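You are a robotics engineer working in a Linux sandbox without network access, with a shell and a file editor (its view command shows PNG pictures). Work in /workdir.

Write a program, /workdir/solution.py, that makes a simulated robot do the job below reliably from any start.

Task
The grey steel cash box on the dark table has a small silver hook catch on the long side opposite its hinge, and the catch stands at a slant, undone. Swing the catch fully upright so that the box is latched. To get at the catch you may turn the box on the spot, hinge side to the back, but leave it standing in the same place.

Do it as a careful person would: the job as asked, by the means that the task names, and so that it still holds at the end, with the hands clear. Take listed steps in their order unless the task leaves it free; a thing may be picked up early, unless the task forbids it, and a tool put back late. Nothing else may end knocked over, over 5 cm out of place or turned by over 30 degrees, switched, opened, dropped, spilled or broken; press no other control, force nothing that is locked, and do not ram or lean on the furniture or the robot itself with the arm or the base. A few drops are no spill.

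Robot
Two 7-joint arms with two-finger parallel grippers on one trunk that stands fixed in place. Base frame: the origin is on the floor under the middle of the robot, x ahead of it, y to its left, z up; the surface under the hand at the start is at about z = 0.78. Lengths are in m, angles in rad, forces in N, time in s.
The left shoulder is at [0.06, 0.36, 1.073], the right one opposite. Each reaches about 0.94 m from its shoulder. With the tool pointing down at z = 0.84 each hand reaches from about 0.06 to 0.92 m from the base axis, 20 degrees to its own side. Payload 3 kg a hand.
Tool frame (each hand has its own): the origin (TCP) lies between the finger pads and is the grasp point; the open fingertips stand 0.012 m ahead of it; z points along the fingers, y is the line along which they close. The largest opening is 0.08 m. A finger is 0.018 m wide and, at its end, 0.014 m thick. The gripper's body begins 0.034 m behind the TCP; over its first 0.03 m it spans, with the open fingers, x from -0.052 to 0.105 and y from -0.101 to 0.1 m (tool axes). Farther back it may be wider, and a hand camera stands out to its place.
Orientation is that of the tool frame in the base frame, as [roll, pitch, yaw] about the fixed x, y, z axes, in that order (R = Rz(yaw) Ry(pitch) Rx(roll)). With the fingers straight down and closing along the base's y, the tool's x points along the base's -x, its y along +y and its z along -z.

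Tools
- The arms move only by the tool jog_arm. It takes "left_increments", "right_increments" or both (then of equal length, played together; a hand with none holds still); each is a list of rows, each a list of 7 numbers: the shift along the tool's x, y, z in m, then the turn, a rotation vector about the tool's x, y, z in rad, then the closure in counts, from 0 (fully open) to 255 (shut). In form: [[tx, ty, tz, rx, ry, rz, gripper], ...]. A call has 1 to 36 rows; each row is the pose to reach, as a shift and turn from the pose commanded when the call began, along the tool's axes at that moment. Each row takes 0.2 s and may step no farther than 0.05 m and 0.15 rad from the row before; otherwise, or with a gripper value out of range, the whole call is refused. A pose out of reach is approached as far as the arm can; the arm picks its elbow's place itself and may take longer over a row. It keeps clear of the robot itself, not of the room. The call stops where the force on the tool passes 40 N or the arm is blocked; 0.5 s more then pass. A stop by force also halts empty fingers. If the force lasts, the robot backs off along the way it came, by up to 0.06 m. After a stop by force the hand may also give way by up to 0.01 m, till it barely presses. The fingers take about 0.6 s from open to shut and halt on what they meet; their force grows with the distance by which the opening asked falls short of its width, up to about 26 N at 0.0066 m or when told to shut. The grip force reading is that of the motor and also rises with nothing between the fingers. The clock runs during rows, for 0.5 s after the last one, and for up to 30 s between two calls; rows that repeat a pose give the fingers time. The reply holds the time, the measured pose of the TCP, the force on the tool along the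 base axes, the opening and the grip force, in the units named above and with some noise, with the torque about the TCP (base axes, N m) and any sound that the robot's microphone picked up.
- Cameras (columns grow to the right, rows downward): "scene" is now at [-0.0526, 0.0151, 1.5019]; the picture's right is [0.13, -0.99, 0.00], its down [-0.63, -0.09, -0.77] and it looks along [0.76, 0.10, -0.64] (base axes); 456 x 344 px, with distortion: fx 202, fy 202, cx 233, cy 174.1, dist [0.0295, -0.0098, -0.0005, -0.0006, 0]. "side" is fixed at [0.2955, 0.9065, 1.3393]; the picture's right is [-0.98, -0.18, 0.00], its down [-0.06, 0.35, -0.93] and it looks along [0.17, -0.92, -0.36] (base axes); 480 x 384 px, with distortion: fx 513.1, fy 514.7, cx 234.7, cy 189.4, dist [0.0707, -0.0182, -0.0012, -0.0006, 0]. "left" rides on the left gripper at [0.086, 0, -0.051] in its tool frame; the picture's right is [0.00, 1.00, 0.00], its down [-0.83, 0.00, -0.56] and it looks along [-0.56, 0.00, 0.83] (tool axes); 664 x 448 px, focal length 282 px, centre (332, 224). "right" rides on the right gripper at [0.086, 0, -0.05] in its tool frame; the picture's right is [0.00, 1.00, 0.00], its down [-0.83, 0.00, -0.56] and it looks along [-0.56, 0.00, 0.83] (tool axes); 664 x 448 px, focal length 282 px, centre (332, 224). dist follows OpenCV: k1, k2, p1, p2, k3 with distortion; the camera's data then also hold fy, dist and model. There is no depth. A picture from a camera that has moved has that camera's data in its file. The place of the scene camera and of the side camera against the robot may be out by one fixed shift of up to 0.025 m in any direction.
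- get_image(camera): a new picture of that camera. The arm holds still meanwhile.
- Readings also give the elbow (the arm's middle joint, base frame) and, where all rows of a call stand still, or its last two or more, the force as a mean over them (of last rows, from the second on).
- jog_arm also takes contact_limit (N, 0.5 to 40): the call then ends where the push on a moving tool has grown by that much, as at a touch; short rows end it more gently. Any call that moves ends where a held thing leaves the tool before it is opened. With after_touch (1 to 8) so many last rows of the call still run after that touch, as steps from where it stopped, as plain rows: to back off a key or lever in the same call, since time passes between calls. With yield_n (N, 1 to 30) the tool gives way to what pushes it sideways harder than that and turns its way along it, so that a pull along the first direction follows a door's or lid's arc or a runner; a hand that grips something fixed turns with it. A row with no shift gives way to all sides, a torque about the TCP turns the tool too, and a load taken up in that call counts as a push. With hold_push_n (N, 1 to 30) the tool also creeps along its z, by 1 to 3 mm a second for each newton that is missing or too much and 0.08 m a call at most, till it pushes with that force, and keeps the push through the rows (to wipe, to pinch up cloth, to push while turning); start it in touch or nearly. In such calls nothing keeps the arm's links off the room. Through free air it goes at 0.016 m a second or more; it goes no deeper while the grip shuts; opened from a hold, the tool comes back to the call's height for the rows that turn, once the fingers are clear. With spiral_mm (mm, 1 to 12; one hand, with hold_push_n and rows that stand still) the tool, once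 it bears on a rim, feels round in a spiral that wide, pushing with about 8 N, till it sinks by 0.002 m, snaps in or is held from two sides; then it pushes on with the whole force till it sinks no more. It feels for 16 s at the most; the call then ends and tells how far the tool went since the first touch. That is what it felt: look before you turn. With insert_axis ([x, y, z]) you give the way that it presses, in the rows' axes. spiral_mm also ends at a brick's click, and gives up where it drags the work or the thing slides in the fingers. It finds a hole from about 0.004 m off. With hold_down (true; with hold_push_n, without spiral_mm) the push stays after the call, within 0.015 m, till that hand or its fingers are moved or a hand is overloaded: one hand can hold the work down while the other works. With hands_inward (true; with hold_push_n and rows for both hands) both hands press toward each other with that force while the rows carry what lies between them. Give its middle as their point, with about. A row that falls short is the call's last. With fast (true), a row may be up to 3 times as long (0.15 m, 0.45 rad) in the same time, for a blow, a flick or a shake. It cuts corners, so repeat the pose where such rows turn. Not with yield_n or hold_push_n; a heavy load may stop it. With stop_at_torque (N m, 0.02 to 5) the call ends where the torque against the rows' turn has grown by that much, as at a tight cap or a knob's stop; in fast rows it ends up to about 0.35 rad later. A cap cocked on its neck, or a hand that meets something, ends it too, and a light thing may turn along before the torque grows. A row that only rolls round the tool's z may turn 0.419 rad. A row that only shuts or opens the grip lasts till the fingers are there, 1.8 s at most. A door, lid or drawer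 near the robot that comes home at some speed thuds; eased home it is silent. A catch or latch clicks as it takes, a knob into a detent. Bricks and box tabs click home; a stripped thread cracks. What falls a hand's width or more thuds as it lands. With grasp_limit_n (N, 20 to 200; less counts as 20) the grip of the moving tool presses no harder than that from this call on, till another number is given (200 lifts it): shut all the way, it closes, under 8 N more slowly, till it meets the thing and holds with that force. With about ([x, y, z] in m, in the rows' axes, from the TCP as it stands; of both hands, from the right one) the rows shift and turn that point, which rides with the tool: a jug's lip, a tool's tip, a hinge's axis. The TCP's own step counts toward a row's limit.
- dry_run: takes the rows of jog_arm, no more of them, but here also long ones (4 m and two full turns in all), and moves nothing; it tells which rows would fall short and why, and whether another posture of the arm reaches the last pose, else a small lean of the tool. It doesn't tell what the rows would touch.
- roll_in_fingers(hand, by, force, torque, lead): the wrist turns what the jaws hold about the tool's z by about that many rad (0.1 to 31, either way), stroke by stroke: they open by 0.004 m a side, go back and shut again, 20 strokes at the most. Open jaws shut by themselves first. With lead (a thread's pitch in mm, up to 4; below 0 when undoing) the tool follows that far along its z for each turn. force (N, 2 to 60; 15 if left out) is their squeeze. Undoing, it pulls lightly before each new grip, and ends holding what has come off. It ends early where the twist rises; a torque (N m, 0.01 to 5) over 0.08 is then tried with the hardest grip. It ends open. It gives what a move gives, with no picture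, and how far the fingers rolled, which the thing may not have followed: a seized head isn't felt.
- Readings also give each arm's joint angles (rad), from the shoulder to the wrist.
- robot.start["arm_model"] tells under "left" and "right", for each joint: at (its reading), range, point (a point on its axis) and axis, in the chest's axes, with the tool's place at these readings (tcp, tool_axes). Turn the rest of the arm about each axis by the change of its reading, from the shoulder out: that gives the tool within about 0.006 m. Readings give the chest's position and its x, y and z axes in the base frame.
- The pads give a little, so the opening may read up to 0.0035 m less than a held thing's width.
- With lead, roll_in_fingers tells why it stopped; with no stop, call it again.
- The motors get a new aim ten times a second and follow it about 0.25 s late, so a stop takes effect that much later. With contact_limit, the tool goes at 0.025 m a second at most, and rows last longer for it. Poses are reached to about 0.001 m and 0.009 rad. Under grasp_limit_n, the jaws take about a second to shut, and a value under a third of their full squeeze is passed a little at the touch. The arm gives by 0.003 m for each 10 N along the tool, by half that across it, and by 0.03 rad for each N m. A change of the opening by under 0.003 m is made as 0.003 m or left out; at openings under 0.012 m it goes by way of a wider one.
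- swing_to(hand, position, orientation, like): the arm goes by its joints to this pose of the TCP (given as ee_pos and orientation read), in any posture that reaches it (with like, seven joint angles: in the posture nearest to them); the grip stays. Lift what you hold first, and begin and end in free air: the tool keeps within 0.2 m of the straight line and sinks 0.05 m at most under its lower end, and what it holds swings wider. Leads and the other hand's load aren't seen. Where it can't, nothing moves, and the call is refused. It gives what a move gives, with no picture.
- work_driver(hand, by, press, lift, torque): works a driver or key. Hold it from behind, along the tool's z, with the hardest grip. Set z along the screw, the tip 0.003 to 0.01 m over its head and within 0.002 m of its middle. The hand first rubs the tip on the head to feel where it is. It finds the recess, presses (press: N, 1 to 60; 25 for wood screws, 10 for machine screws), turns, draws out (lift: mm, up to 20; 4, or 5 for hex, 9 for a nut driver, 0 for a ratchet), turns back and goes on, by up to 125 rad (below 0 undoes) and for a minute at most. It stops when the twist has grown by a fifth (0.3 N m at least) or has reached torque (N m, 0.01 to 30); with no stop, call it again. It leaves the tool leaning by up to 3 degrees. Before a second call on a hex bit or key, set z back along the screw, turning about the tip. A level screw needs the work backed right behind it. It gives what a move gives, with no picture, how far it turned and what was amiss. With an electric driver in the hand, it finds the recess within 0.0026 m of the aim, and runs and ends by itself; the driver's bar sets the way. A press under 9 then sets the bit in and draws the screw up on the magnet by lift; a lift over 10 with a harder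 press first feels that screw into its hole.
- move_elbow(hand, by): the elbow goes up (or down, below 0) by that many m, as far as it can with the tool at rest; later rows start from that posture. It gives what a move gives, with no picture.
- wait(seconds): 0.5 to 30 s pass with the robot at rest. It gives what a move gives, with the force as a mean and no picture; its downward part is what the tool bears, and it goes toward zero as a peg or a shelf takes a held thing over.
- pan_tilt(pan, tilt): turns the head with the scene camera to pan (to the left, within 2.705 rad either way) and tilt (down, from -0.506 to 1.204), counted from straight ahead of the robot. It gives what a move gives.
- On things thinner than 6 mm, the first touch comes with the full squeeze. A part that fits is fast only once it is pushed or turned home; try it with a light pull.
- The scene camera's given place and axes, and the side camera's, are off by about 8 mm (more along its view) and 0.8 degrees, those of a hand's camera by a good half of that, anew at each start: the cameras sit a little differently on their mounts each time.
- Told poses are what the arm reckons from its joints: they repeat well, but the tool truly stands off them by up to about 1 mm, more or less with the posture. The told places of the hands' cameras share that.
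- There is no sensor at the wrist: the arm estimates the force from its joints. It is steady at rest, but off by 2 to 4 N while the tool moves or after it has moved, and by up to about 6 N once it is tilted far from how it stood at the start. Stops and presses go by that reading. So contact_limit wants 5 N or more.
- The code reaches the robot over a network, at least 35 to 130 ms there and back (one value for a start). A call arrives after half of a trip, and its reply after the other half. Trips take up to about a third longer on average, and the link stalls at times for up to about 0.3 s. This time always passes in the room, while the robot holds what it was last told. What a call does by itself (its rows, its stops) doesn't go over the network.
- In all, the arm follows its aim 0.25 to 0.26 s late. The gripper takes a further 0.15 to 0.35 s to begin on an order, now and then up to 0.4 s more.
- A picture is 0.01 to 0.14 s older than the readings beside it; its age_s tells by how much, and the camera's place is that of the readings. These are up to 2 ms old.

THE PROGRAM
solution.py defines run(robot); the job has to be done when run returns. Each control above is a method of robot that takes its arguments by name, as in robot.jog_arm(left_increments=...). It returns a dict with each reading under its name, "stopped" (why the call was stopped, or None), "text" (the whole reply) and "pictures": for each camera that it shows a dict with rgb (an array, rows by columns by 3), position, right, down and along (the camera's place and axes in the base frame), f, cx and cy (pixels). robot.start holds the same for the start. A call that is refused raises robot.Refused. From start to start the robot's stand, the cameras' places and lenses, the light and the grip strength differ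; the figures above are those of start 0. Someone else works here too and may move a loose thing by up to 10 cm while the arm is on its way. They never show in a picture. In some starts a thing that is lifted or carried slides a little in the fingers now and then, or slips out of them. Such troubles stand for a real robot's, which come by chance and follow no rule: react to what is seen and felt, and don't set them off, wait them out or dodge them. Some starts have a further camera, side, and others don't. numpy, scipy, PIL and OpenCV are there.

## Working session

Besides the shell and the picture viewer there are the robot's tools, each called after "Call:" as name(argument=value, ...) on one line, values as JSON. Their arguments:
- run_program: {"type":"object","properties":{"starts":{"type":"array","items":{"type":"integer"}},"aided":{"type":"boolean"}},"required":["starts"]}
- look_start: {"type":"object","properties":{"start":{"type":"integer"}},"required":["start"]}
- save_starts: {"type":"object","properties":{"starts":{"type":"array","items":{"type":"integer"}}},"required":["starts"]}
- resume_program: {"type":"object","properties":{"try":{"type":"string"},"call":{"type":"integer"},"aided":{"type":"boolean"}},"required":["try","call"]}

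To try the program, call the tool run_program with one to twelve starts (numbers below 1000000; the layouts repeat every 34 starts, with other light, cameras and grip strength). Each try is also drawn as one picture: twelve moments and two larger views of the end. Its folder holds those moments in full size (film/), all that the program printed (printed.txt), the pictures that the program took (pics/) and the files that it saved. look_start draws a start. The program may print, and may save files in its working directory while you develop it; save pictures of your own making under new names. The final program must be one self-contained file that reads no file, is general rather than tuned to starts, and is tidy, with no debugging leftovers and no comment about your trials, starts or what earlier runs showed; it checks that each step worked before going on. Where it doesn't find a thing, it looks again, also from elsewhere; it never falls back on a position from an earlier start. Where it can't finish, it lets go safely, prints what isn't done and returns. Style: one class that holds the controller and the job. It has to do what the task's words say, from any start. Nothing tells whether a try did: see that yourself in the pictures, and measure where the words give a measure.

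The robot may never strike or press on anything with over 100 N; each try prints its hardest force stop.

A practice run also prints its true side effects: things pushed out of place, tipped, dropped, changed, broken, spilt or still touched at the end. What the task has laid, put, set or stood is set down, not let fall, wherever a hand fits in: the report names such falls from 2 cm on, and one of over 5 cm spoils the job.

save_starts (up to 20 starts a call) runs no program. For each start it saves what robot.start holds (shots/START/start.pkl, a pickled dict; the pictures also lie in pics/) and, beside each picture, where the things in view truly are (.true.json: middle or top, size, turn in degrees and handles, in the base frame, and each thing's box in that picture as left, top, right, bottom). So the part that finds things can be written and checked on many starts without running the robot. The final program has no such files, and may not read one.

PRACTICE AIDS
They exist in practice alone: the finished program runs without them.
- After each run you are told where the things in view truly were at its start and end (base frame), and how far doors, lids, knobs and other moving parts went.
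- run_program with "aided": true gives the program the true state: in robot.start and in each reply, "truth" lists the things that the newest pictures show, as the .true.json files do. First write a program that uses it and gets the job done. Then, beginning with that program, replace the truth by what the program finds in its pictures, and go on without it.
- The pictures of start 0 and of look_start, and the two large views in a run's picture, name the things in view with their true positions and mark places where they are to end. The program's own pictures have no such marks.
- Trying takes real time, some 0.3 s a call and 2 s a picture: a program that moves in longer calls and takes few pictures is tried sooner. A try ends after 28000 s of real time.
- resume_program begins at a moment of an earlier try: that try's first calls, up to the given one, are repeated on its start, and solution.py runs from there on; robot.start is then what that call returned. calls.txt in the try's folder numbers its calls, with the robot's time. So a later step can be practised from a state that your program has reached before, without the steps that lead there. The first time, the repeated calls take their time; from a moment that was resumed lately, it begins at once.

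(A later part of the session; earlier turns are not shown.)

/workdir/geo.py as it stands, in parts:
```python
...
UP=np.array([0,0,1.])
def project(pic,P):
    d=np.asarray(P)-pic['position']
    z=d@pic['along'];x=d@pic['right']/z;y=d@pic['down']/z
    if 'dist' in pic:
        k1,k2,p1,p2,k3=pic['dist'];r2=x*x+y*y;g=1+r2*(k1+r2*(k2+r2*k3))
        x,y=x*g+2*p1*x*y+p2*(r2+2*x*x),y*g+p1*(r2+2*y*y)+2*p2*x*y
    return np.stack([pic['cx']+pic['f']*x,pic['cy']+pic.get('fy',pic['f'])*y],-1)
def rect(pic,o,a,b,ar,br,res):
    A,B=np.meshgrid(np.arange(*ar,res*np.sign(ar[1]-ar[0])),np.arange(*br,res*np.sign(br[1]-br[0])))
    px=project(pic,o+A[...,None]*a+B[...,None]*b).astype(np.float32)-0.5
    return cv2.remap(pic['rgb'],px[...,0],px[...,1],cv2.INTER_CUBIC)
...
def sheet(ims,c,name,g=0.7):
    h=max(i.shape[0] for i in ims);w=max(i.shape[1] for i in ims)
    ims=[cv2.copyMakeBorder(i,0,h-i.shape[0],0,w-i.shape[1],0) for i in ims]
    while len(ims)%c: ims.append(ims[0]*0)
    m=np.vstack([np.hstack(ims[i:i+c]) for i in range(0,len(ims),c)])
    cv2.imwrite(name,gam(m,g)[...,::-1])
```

View /workdir/v/top.png

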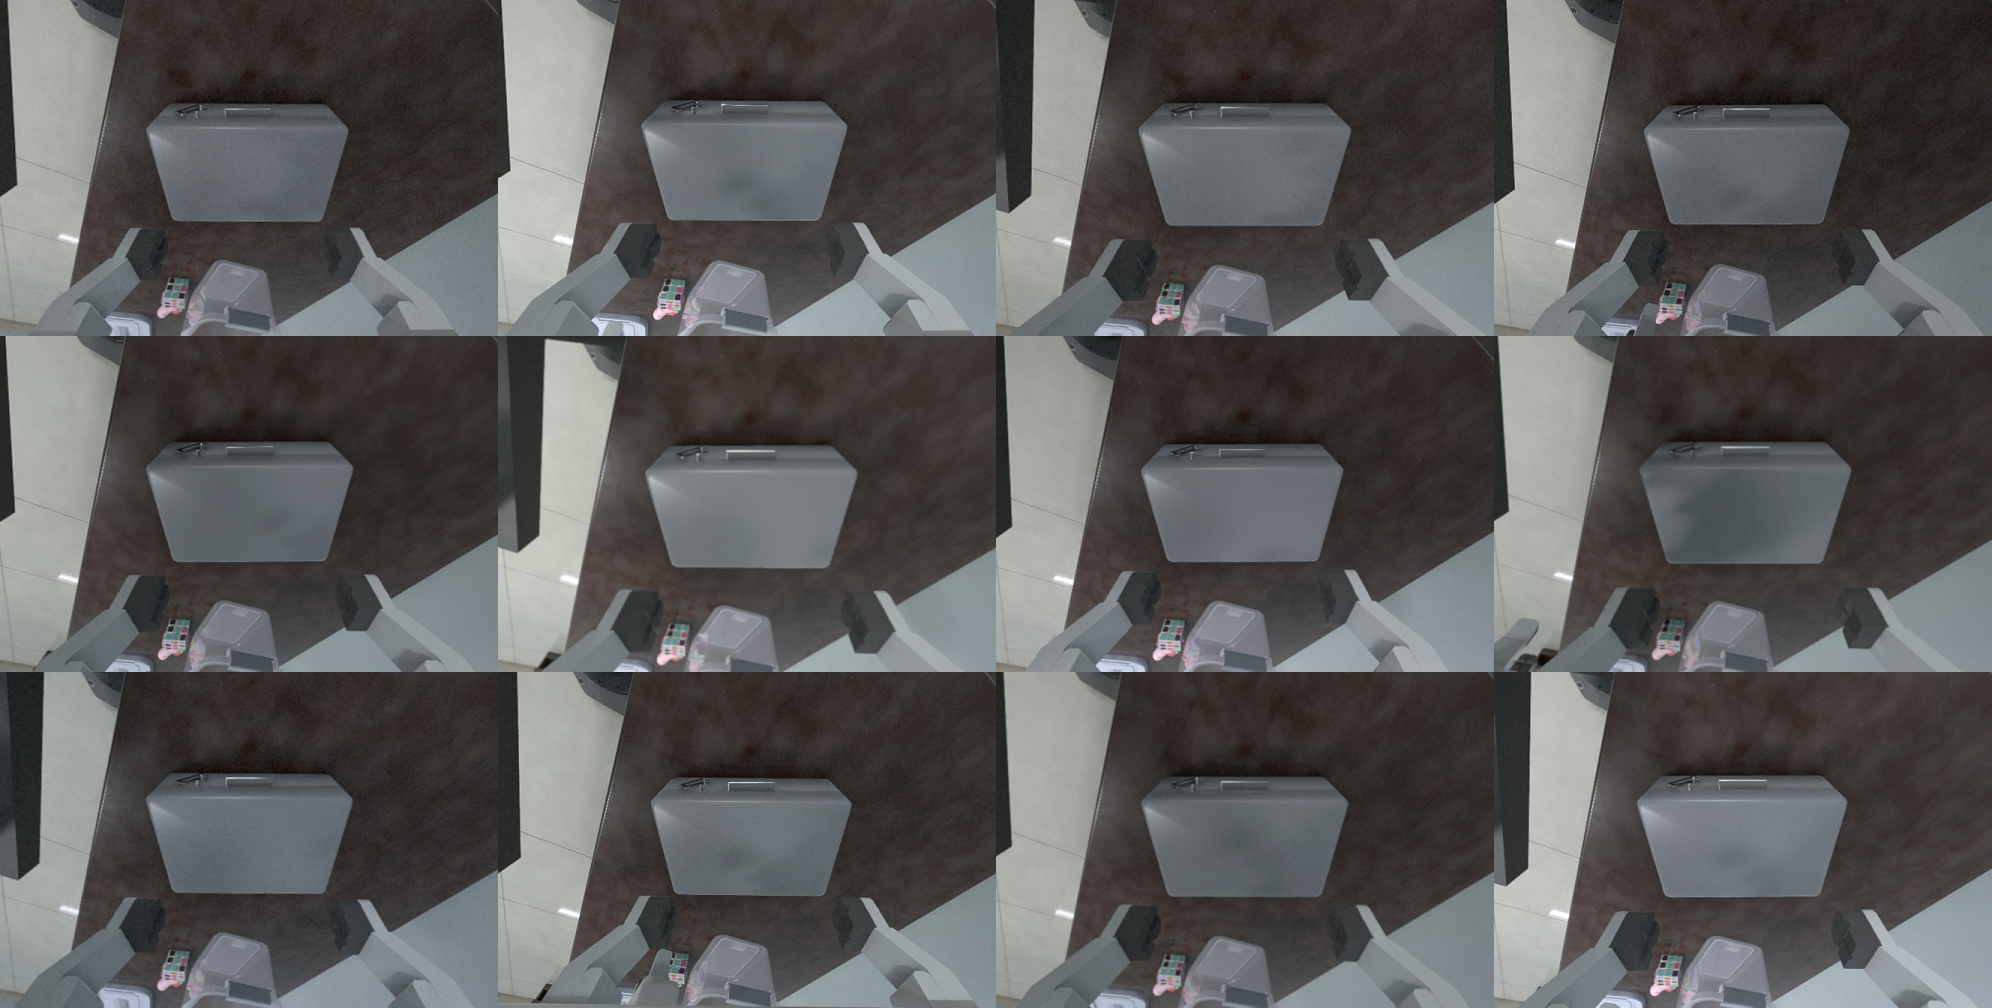

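View /workdir/v/mid.png

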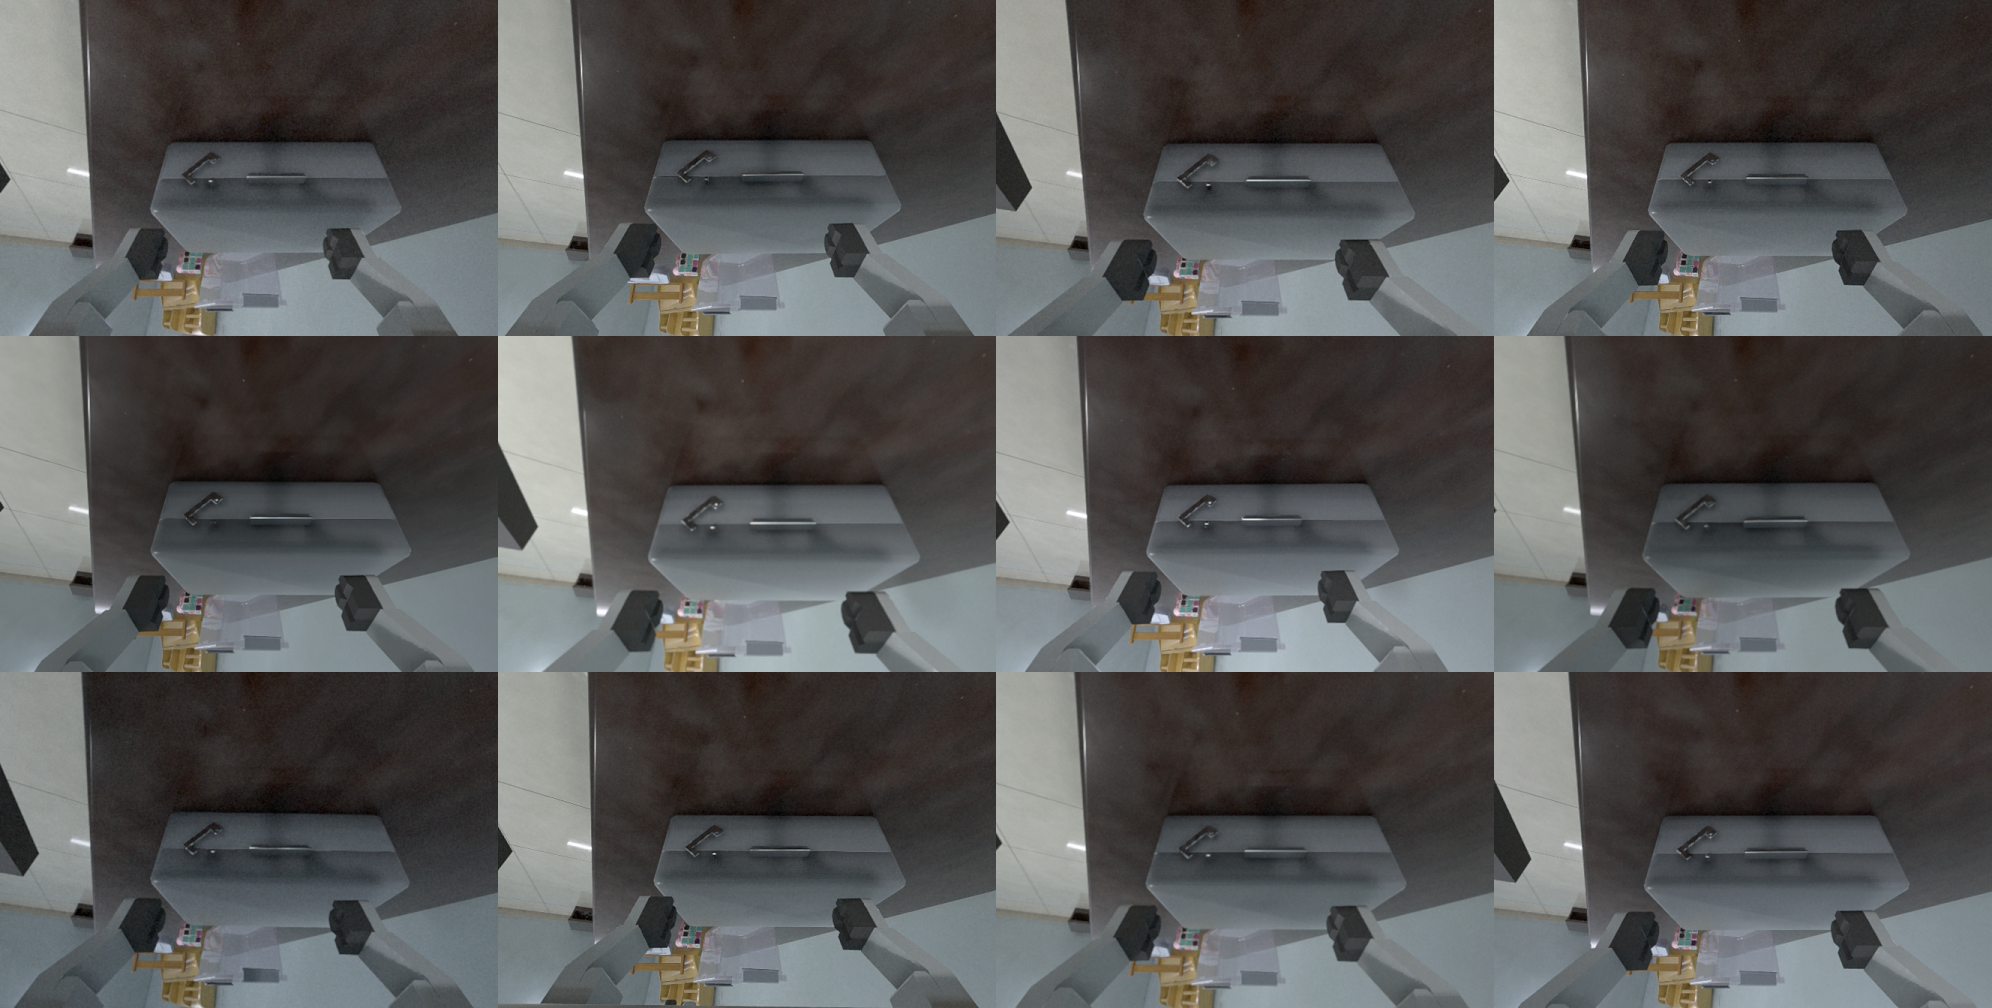

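View /workdir/v/close.png

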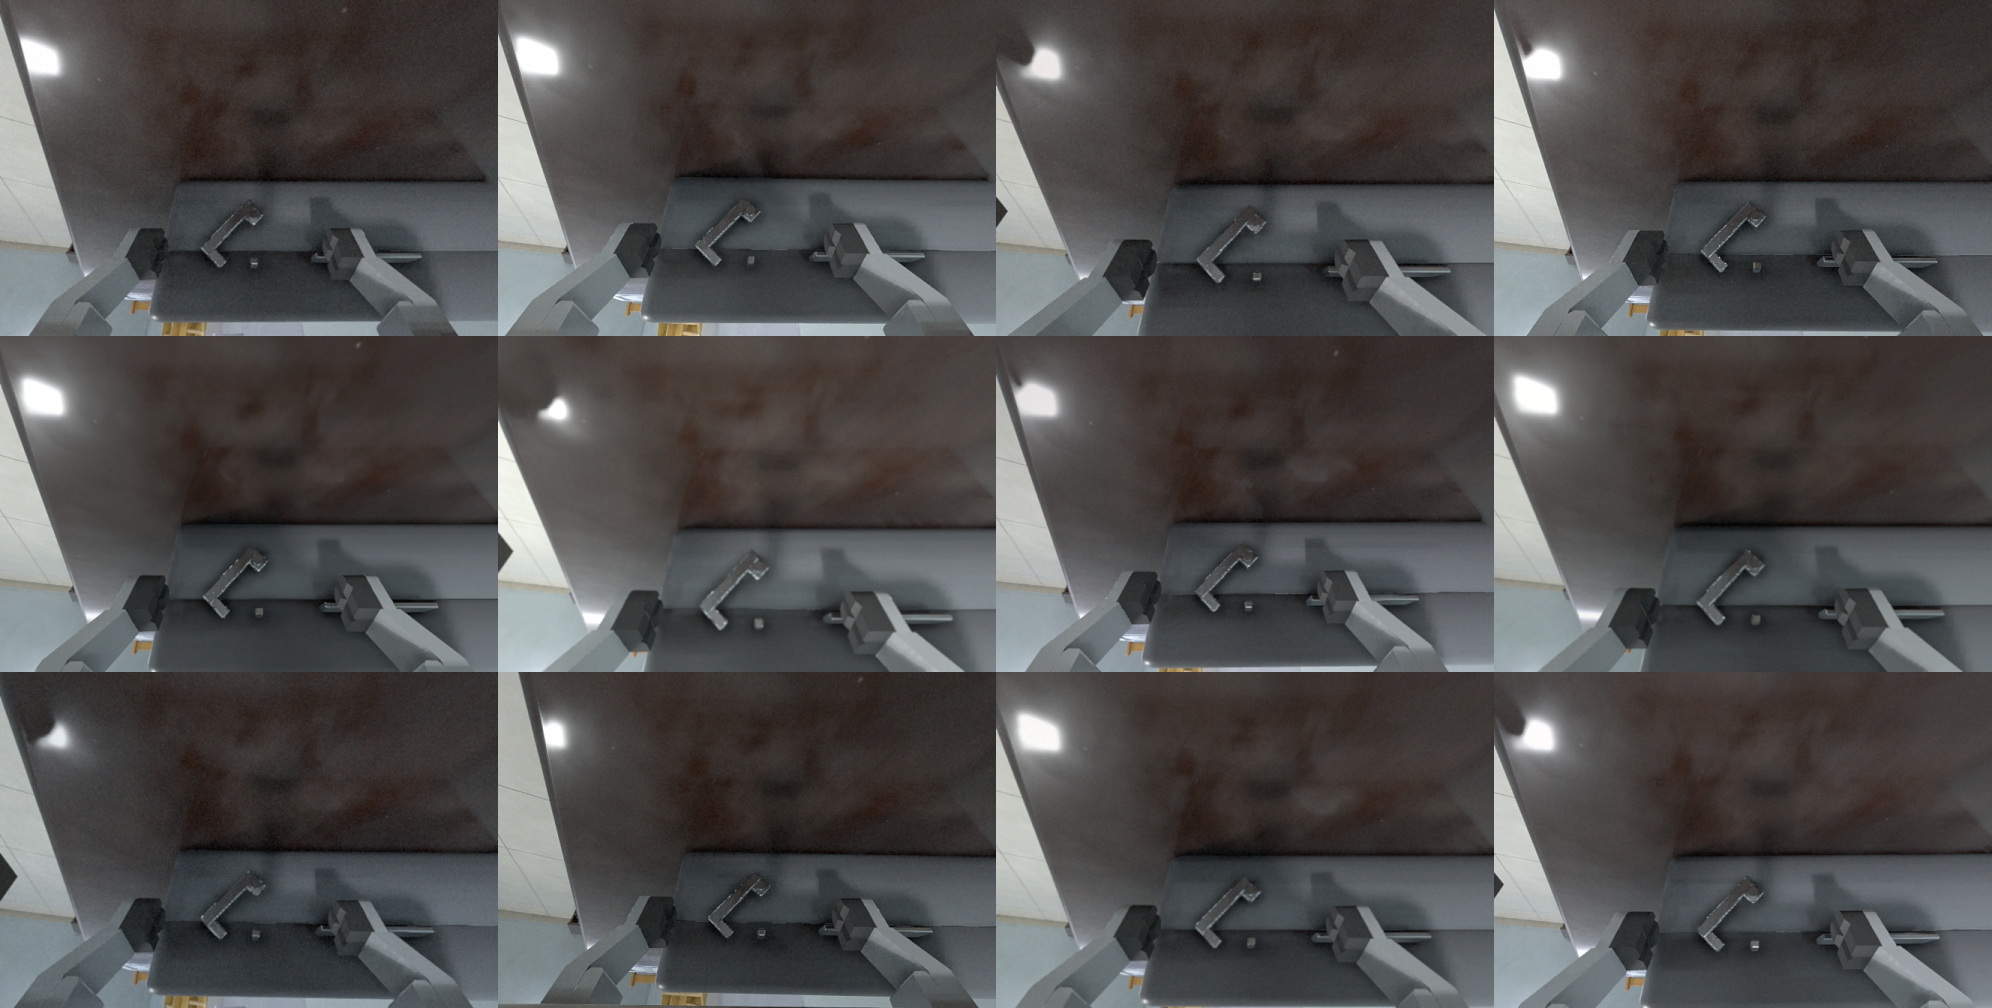

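```bash
cd /workdir; cat > fit.py <<'E'
import numpy as np,cv2,pickle,glob,itertools
from scipy.spatial.transform import Rotation as Rot
from scipy.optimize import least_squares
from geo import project,sheet,rect,gam,UP
def load(d):
    out=[]
    for f in sorted(glob.glob(d+'/snap_*.pkl')):
        r=pickle.load(open(f,'rb'))
        p=dict(r['pictures']['left']);p['name']=f.split('_')[-1][:-4]
        p['grey']=cv2.GaussianBlur(p['rgb'].astype(np.float32).mean(2),(0,0),0.7)
        T={t['name']:t for t in r['truth']};b=T['cash box']
        p['box']=np.array([*b['centre'][:2],0.78,np.radians(b['yaw'])]);p['th']=T['cash box catch']['now']
        st=r['state'];p['tcp']=np.array(st['left_ee_pos']);p['R']=Rot.from_euler('xyz',st['left_orientation']).as_matrix();p['w']=st['left_grip_width']
        out.append(p)
    return out
def corrected(p,m):
    A=np.column_stack([p['right'],p['down'],p['along']]);B=A@Rot.from_rotvec(m[3:]).as_matrix()
    return dict(p,position=p['position']+A@m[:3],right=B[:,0],down=B[:,1],along=B[:,2])
def axes(box):
    u=np.array([np.cos(box[3]),np.sin(box[3]),0]);return np.array([u,np.cross(u,UP),UP])
def world(box,P): return box[:3]+P@axes(box)
def sil(eye,sh,keys=None):
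    L,W,H,rv,rt,rb=sh;half=np.array([L,W,H])/2;c=np.array([0,0,H/2]);out=[]
    for k in range(3):
        i,j=[a for a in range(3) if a!=k]
        for si,sj in itertools.product((-1,1),repeat=2):
            key=(k,si,sj)
            if keys is not None and key not in keys: continue
            r=rv if k==2 else (rt if sj>0 else rb)
            q=c.copy();q[i]+=si*(half[i]-r);q[j]+=sj*(half[j]-r)
            d=np.array([si*(eye-q)[i],sj*(eye-q)[j]]);a0=np.arctan2(d[1],d[0]);da=np.arccos(r/np.hypot(*d))
            cand=[(a+np.pi)%(2*np.pi)-np.pi for a in(a0+da,a0-da)]
            a=min(cand,key=lambda a:abs(a-np.pi/4))
            if keys is None and not 0<a<np.pi/2: continue
            m=np.zeros(3);m[i]=si*np.cos(a);m[j]=sj*np.sin(a);e=np.eye(3)[k]*(half[k]-0.018)
            out.append((key,q+r*m-e,q+r*m+e,-m))
    return out
def search(p,P,T,D,reach,polar=True):
    x=project(p,P);t=project(p,P+1e-4*T)-x;t/=np.linalg.norm(t,axis=1)[:,None]
    n=t[:,::-1]*[1,-1];n*=np.where(np.sum(n*(project(p,P+1e-4*D)-x),1)<0,-1,1)[:,None]
    s=np.arange(-reach-1,reach+1.01,0.5);k=np.arange(-2,3.)
    g=(x[:,None,None]+s[None,:,None,None]*n[:,None,None]+k[None,None,:,None]*t[:,None,None]-0.5).astype(np.float32).reshape(len(x),-1,2)
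    prof=cv2.remap(p['grey'],g[...,0],g[...,1],cv2.INTER_LINEAR,borderMode=cv2.BORDER_REPLICATE).reshape(len(x),len(s),-1).mean(2)
    d=prof[:,2:]-prof[:,:-2]
    if not polar:d=abs(d)
    s=s[1:-1];i=np.argmax(d[:,1:-1]*np.exp(-.5*(s[1:-1]/reach)**2),1)+1;r=np.arange(len(x))
    a,b,c=d[r,i-1],d[r,i],d[r,i+1];off=s[i]+0.5*np.clip(0.5*(a-c)/np.minimum(a-2*b+c,-1e-6),-1,1)
    h,w=p['grey'].shape;ok=(x>4).all(1)&(x<[w-4,h-4]).all(1)&(b>3)
    return x+off[:,None]*n,n,ok,b
def fingermask(p):
    m=np.zeros(p['grey'].shape,np.uint8);w=p['w']/2
    for s in(-1,1):
        P=np.array([(x,s*(w+y),z) for x in(-.012,.012) for y,z in((-.004,.015),(.017,.015),(-.004,-.008),(.03,-.022),(.03,-.04),(0,-.04))])
        cv2.fillConvexPoly(m,cv2.convexHull(project(p,p['tcp']+P@p['R'].T).astype(np.int32)),1)
    return m
def free(p,x):
    m=fingermask(p);i=np.clip(x.astype(int),0,np.array(m.shape[::-1])-1);return m[i[:,1],i[:,0]]==0
def samp(A,B,n): 
    f=np.linspace(0,1,n)[:,None];return A+f*(B-A)
def eye_in(p,box): return axes(box)@(p['position']-box[:3])
E
cat > cal1.py <<'E'
from fit import *
S={s:load(f'runs/005_start{s}')[:4] for s in range(2,14)}
sh=np.array([.25,.17,.09,.01,.008,.006]);M={s:np.zeros(6) for s in S}
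def obs(p,m,sh,reach):
    q=corrected(p,m);out=[]
    for key,A,B,D in sil(eye_in(q,p['box']),sh):
        n=int(np.clip(np.linalg.norm(B-A)/0.006,5,40));X=axes(p['box'])
        x,nr,ok,b=search(q,world(p['box'],samp(A,B,n)),(B-A)@X,D@X,reach)
        ok&=free(q,x);out.append((key,n,x,nr,ok))
    return out
def res(p,m,sh,O):
    q=corrected(p,m);E={e[0]:e for e in sil(eye_in(q,p['box']),sh,[o[0] for o in O])}
    return [np.sum((project(q,world(p['box'],samp(*E[k][1:3],n)))-x)*nr,1)[ok] for k,n,x,nr,ok in O]
def one(s,reach,views):
    O=[obs(p,M[s],sh,reach) for p in views]
    f=lambda m:np.concatenate([r for p,o in zip(views,O) for r in res(p,m,sh,o)]+[m/np.array([.005]*3+[.008]*3)*.5])
    M[s]=least_squares(f,M[s],loss='cauchy',f_scale=max(.5,reach/6),x_scale=.01).x
for s in S:
    for r in(16,8,4):one(s,r,S[s][:2])
    for r in(8,4):one(s,r,S[s])
from scipy.sparse import lil_matrix
for it in range(3):
    O={s:[obs(p,M[s],sh,3) for p in S[s]] for s in S}
    def parts(v): return [np.concatenate([r for p,o in zip(S[s],O[s]) for r in res(p,v[6+6*i:12+6*i],v[:6],o)]+[v[6+6*i:12+6*i]/np.array([.005]*3+[.008]*3)*.5]) for i,s in enumerate(S)]
    v=np.concatenate([sh]+[M[s] for s in S]);ps=parts(v);J=lil_matrix((sum(map(len,ps)),len(v)));k=0
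    for i,p in enumerate(ps):J[k:k+len(p),:6]=1;J[k:k+len(p),6+6*i:12+6*i]=1;k+=len(p)
    v=least_squares(lambda v:np.concatenate(parts(v)),v,loss='cauchy',f_scale=.5,x_scale=.01,jac_sparsity=J,max_nfev=25).x
    sh=v[:6];M={s:v[6+6*i:12+6*i] for i,s in enumerate(S)};print(np.round(sh,5))
for s in S: print(s,np.round(M[s]*1e3,1),[np.round(np.median(abs(np.concatenate(res(p,M[s],sh,o)))),2) for p,o in zip(S[s],O[s])])
for i in range(4):
    D={}
    for s in S:
        for o,r in zip(O[s][i],res(S[s][i],M[s],sh,O[s][i])):
            if len(r):D.setdefault(o[0],[]).append(np.median(r))
    print(i,{k:(round(float(np.mean(v)),2),round(float(np.std(v)),2)) for k,v in D.items()})
pickle.dump((sh,M),open('cal1.pkl','wb'))
E
time python3 cal1.py
```

```text
[0.25026 0.17152 0.08838 0.0116  0.00549 0.00644]
[0.25025 0.17152 0.08829 0.01156 0.00531 0.00638]
[0.25023 0.17151 0.08826 0.0115  0.00524 0.00634]
2 [ 0.4  1.3 -4.8 -7.   7.3 -2.2] [np.float64(0.11), np.float64(0.09), np.float64(0.14), np.float64(0.13)]
3 [ 1.   5.8 -0.3  1.   8.6 -4.5] [np.float64(0.11), np.float64(0.09), np.float64(0.34), np.float64(0.4)]
4 [-0.1  1.3  8.7  2.6 -1.3  0.7] [np.float64(0.05), np.float64(0.28), np.float64(0.2), np.float64(0.18)]
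5 [-1.7  3.3 -0.2  8.  -8.3  4.3] [np.float64(0.08), np.float64(0.35), np.float64(0.31), np.float64(0.25)]
6 [-1.7 -0.9  1.1  3.2  2.7 -0.3] [np.float64(0.1), np.float64(0.22), np.float64(0.18), np.float64(0.45)]
7 [-1.2 -4.   9.1  9.6 -8.  -2. ] [np.float64(0.21), np.float64(0.18), np.float64(0.2), np.float64(0.14)]
8 [ 1.7 -0.8 -4.7  6.5  1.7  4. ] [np.float64(0.12), np.float64(0.15), np.float64(0.2), np.float64(0.25)]
9 [-2.2 -4.1  6.8 -2.9  2.9 -1.1] [np.float64(0.11), np.float64(0.2), np.float64(0.28), np.float64(0.27)]
10 [ 0.4  3.2  0.7 -8.9 -5.3 -9.1] [np.float64(0.14), np.float64(0.28), np.float64(0.3), np.float64(0.42)]
11 [-3.8  4.3 -5.4  6.3 -1.3 -9.3] [np.float64(0.1), np.float64(0.15), np.float64(0.48), np.float64(0.35)]
12 [ 1.2  2.6  1.7  4.6 -1.6 -0.4] [np.float64(0.1), np.float64(0.19), np.float64(0.34), np.float64(0.19)]
13 [-1.3  0.7  5.5 -2.6  7.9  4.8] [np.float64(0.26), np.float64(0.23), np.float64(0.22), np.float64(0.3)]
0 {(0, -1, 1): (0.04, 0.12), (0, 1, -1): (0.01, 0.14), (1, -1, 1): (0.03, 0.06), (1, 1, 1): (-0.16, 0.11), (2, -1, 1): (0.19, 0.11), (2, 1, 1): (-0.02, 0.09)}
1 {(0, -1, 1): (-0.2, 0.22), (0, 1, -1): (0.05, 0.19), (1, -1, 1): (0.06, 0.22), (1, 1, 1): (0.27, 0.24), (2, -1, 1): (-0.29, 0.24), (2, 1, 1): (0.08, 0.12)}
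2 {(0, 1, -1): (-0.06, 0.2), (1, 1, 1): (0.21, 0.53), (2, 1, 1): (0.78, 1.28)}
3 {(0, 1, -1): (0.04, 0.15), (2, 1, 1): (0.22, 0.3), (0, 1, 1): (2.31, 0.45), (0, -1, 1): (2.67, 0.0), (1, 1, 1): (3.59, 0.0)}
real	0m24.876s
user	0m24.505s
sys	0m0.292s
```

```bash
cd /workdir; cat > cal2.py <<'E'
from fit import *
sh,M=pickle.load(open('cal1.pkl','rb'))
S={s:load(f'runs/005_start{s}') for s in range(2,14)}
def ticks(im,ar,br,res):
    for a in np.arange(np.ceil(min(ar)/.005)*.005,max(ar),.005):
        x=int(abs(a-ar[0])/res);cv2.line(im,(x,0),(x,10),(255,255,0));
        if round(a*1000)%10==0:cv2.putText(im,str(round(a*1000)),(x-8,24),0,.4,(255,255,0))
    for b in np.arange(np.ceil(min(br)/.005)*.005,max(br),.005):
        y=int(abs(b-br[0])/res);cv2.line(im,(0,y),(10,y),(255,255,0))
        if round(b*1000)%10==0:cv2.putText(im,str(round(b*1000)),(12,y+4),0,.4,(255,255,0))
    return im
ims=[]
for vi,ar in((0,(-.08,-.03)),(0,(.03,.08)),(4,(-.025,.025))):
    br=(-.035,.02)
    im=np.mean([rect(corrected(S[s][vi],M[s]),S[s][vi]['tcp']+S[s][vi]['R'][:,0]*.009,S[s][vi]['R'][:,1],S[s][vi]['R'][:,2],ar,br,.00008) for s in S],0).astype(np.uint8)
    ims.append(ticks(im,ar,br,.00008))
for vi in (1,2,3):
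    ar=(.053,.105);br=(.072,.015)
    im=np.mean([rect(corrected(S[s][vi],M[s]),world(S[s][vi]['box'],np.array([0,.092,0])),axes(S[s][vi]['box'])[0],UP,ar,br,.00008) for s in S],0).astype(np.uint8)
    ims.append(ticks(im,ar,br,.00008))
sheet(ims,3,'v/g.png',0.6)
E
python3 cal2.py
```

```text
(no output)
```

View /workdir/v/g.png

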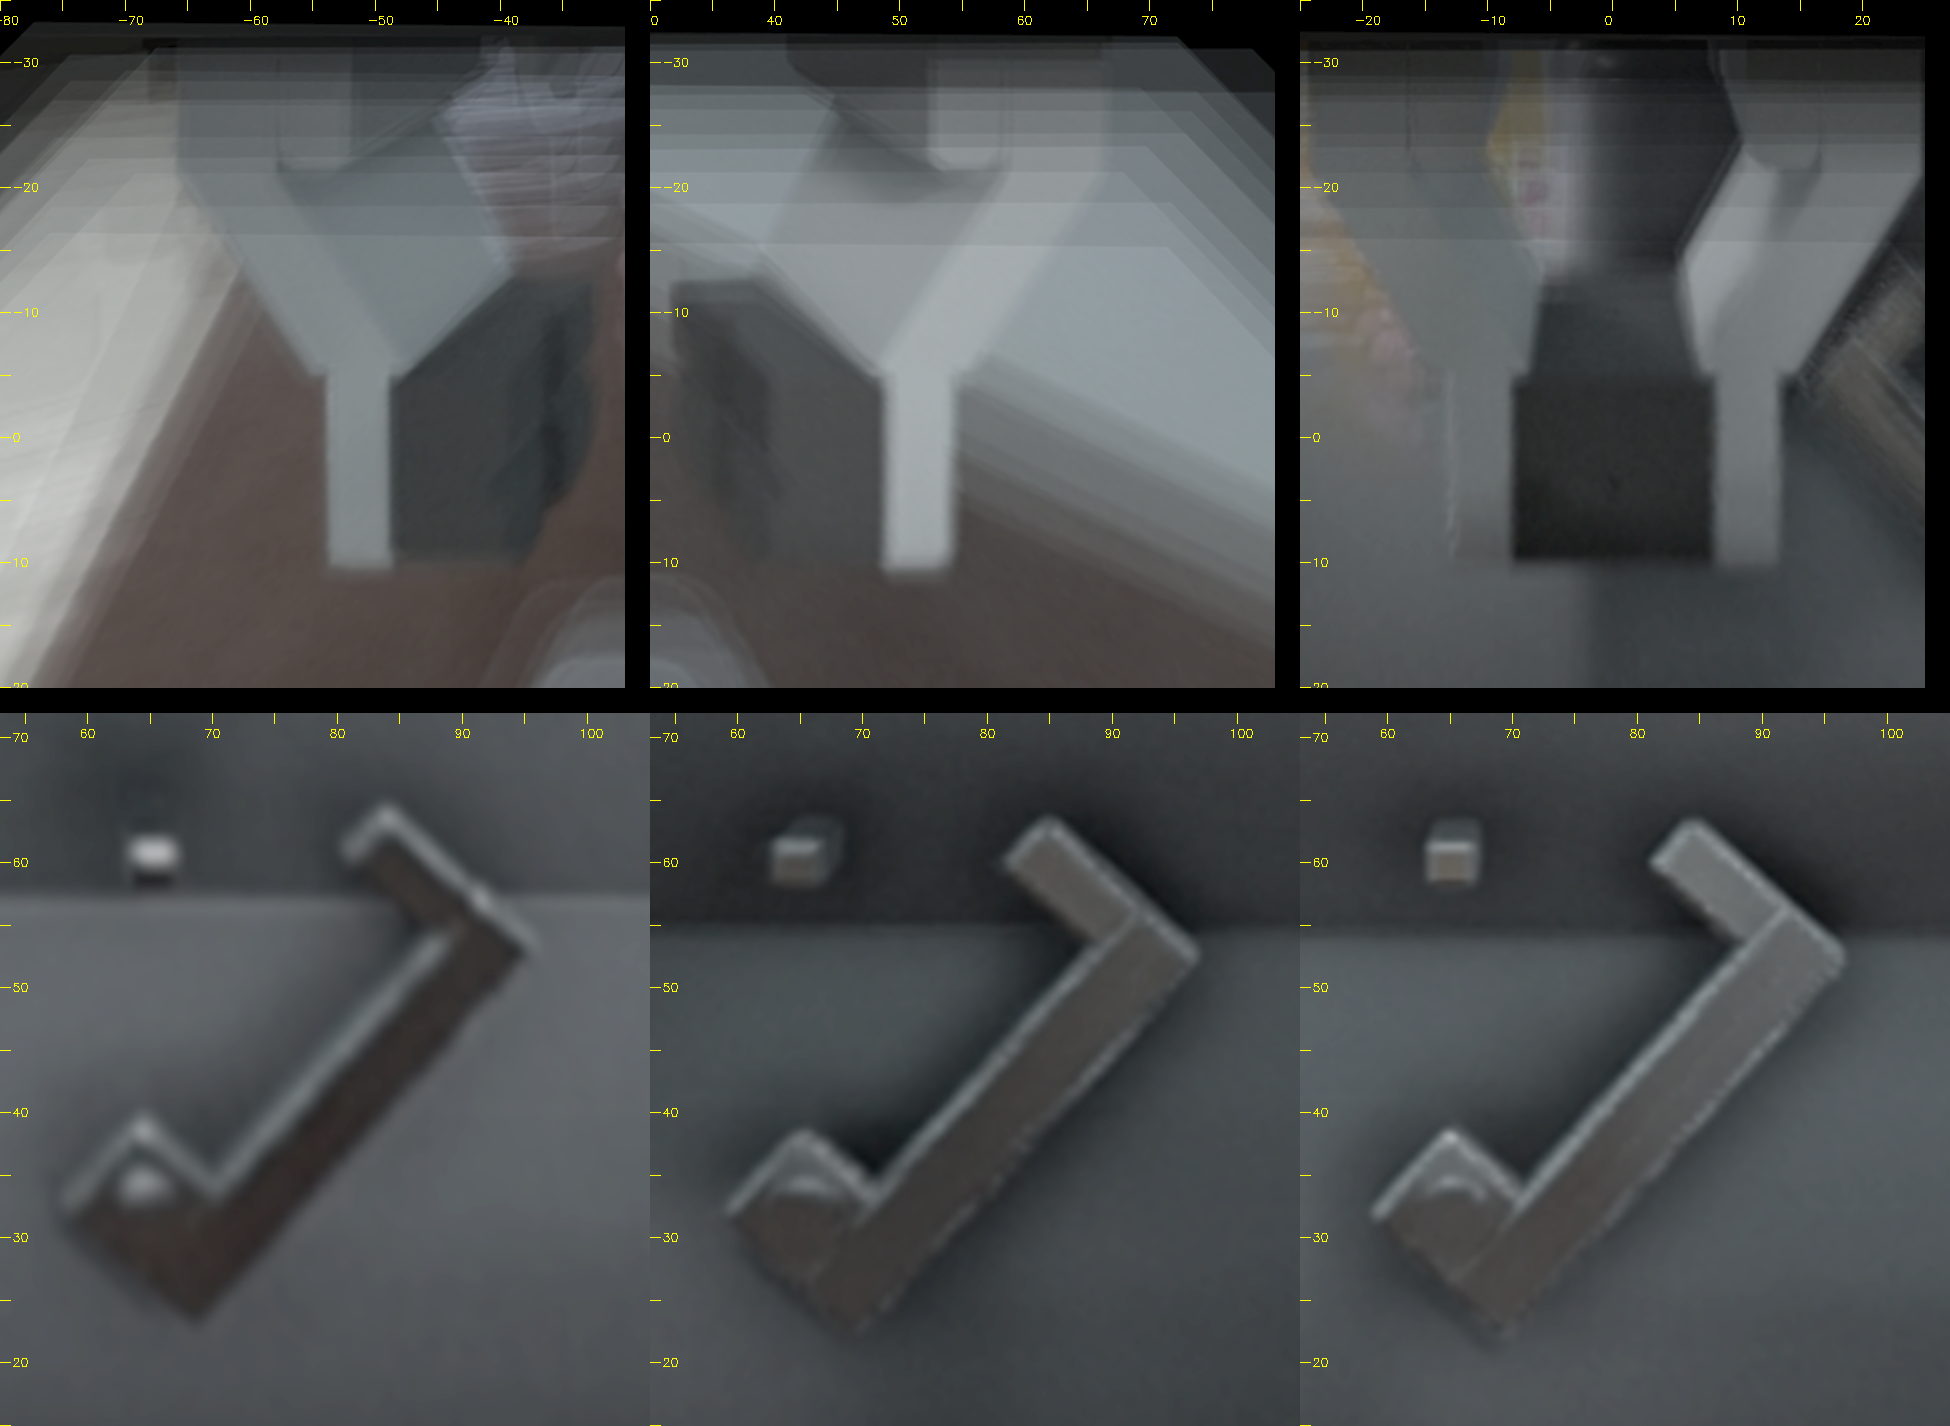

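```bash
cd /workdir; cat > mk.py <<'E'
import pickle,sys
def make(params,first):
    D={tuple(pickle.load(open(f'shots/{first+i}/start.pkl','rb'))['left_ee_pos'][:2]):p for i,p in enumerate(params)}
    open('solution.py','w').write(f'PAR={D!r}\n'+open('exp.py').read())
E
cat > exp.py <<'E'
import numpy as np
from scipy.spatial.transform import Rotation as Rot
UP=np.array([0,0,1.])
def tool(n,tilt):
    z=-UP*np.cos(tilt)-n*np.sin(tilt); x=n*np.cos(tilt)-UP*np.sin(tilt)
    return np.column_stack([x,np.cross(z,x),z])
def run(robot):
    st=robot.start
    gap,h,t,da=min(PAR.items(),key=lambda kv:np.hypot(*(np.array(kv[0])-st['left_ee_pos'][:2])))[1]
    gap,h,da=gap/1e3,h/1e3,da/1e3
    cmd=[np.array(st['left_ee_pos']),Rot.from_euler('xyz',st['left_orientation']).as_matrix()]
    log=[]
    def go(pts,R,step,hold=1,name=None,**kw):
        p0,R0=cmd;w=Rot.from_matrix(R0.T@R).as_rotvec();rows=[];a=p0
        for p in pts:
            k=int(max(1,np.ceil(np.linalg.norm(p-a)/step),np.ceil(np.linalg.norm(w)/.12)))
            rows+=[[*(R0.T@(a+(p-a)*i/k-p0)),*(w*i/k),255] for i in range(1,k+1)];a=p
        rows+=[rows[-1]]*hold
        r=robot.jog_arm(left_increments=[[float(v) for v in x] for x in rows],**kw);cmd[:]=a,R
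        T={q['name']:q for q in r['truth']}
        e=np.array(r['left_ee_pos'])-a;F=np.array(r['left_force'])
        if name: log.append(f"{name}: th {T['cash box catch']['now']} box {np.round((np.array(T['cash box']['centre'])-c)@np.array([u,n]).T*1e3)} e {np.round(np.array([u,n,UP])@e*1e3,1)} F {np.round(np.array([u,n,UP])@F,1)} {r['stopped'] or ''}")
        return r
    T={q['name']:q for q in st['truth']}
    c=np.array(T['cash box']['centre']);c[2]=0.78;y=np.radians(T['cash box']['yaw'])
    u=np.array([np.cos(y),np.sin(y),0]);n=np.cross(u,UP)
    P=lambda a,bb,z:c+a*u+bb*n+z*UP
    R=tool(n,t);tip=R@np.array([-0.009,0,0.012])
    def at(th,g=None):
        th=np.radians(th)
        a=0.065+0.0098*np.cos(th)+0.0362*np.sin(th);z=0.032-0.0098*np.sin(th)+0.0362*np.cos(th)
        return P(a+0.014+da,0.085+(gap if g is None else g),z-h)-tip
    go([P(0.08,0.17,0.18)],R,.04,0)
    go([at(42,.02)+u*.006],R,.03);robot.get_image(camera='left')
    go([at(42)+u*.006],R,.004,name='in')
    go([at(a) for a in(42,38,34,30,26,22)],R,.003,name='22')
    go([at(a) for a in(18,14,10,6,3,0)],R,.003,name='0')
    go([at(0)-u*.0025],R,.001,name='over')
    go([at(0)+u*.006],R,.003,name='back')
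    go([at(0,.02)+u*.008],R,.005,name='out')
    go([P(0.08,0.17,0.18)],R,.04,0)
    print('PAR',gap,h,t,da);print('\n'.join(log))
E
python3 -c "
from mk import *
make([(2,6,.35,0),(0,6,.35,0),(-1.5,6,.35,0),(3.5,6,.35,0),(5,6,.35,0),(2,3,.35,0),(2,1.5,.35,0),(2,9,.35,0),(2,12,.35,0),(2,6,.35,-2),(2,6,.35,2),(2,6,.5,0)],14)"
```

```text
(no output)
```

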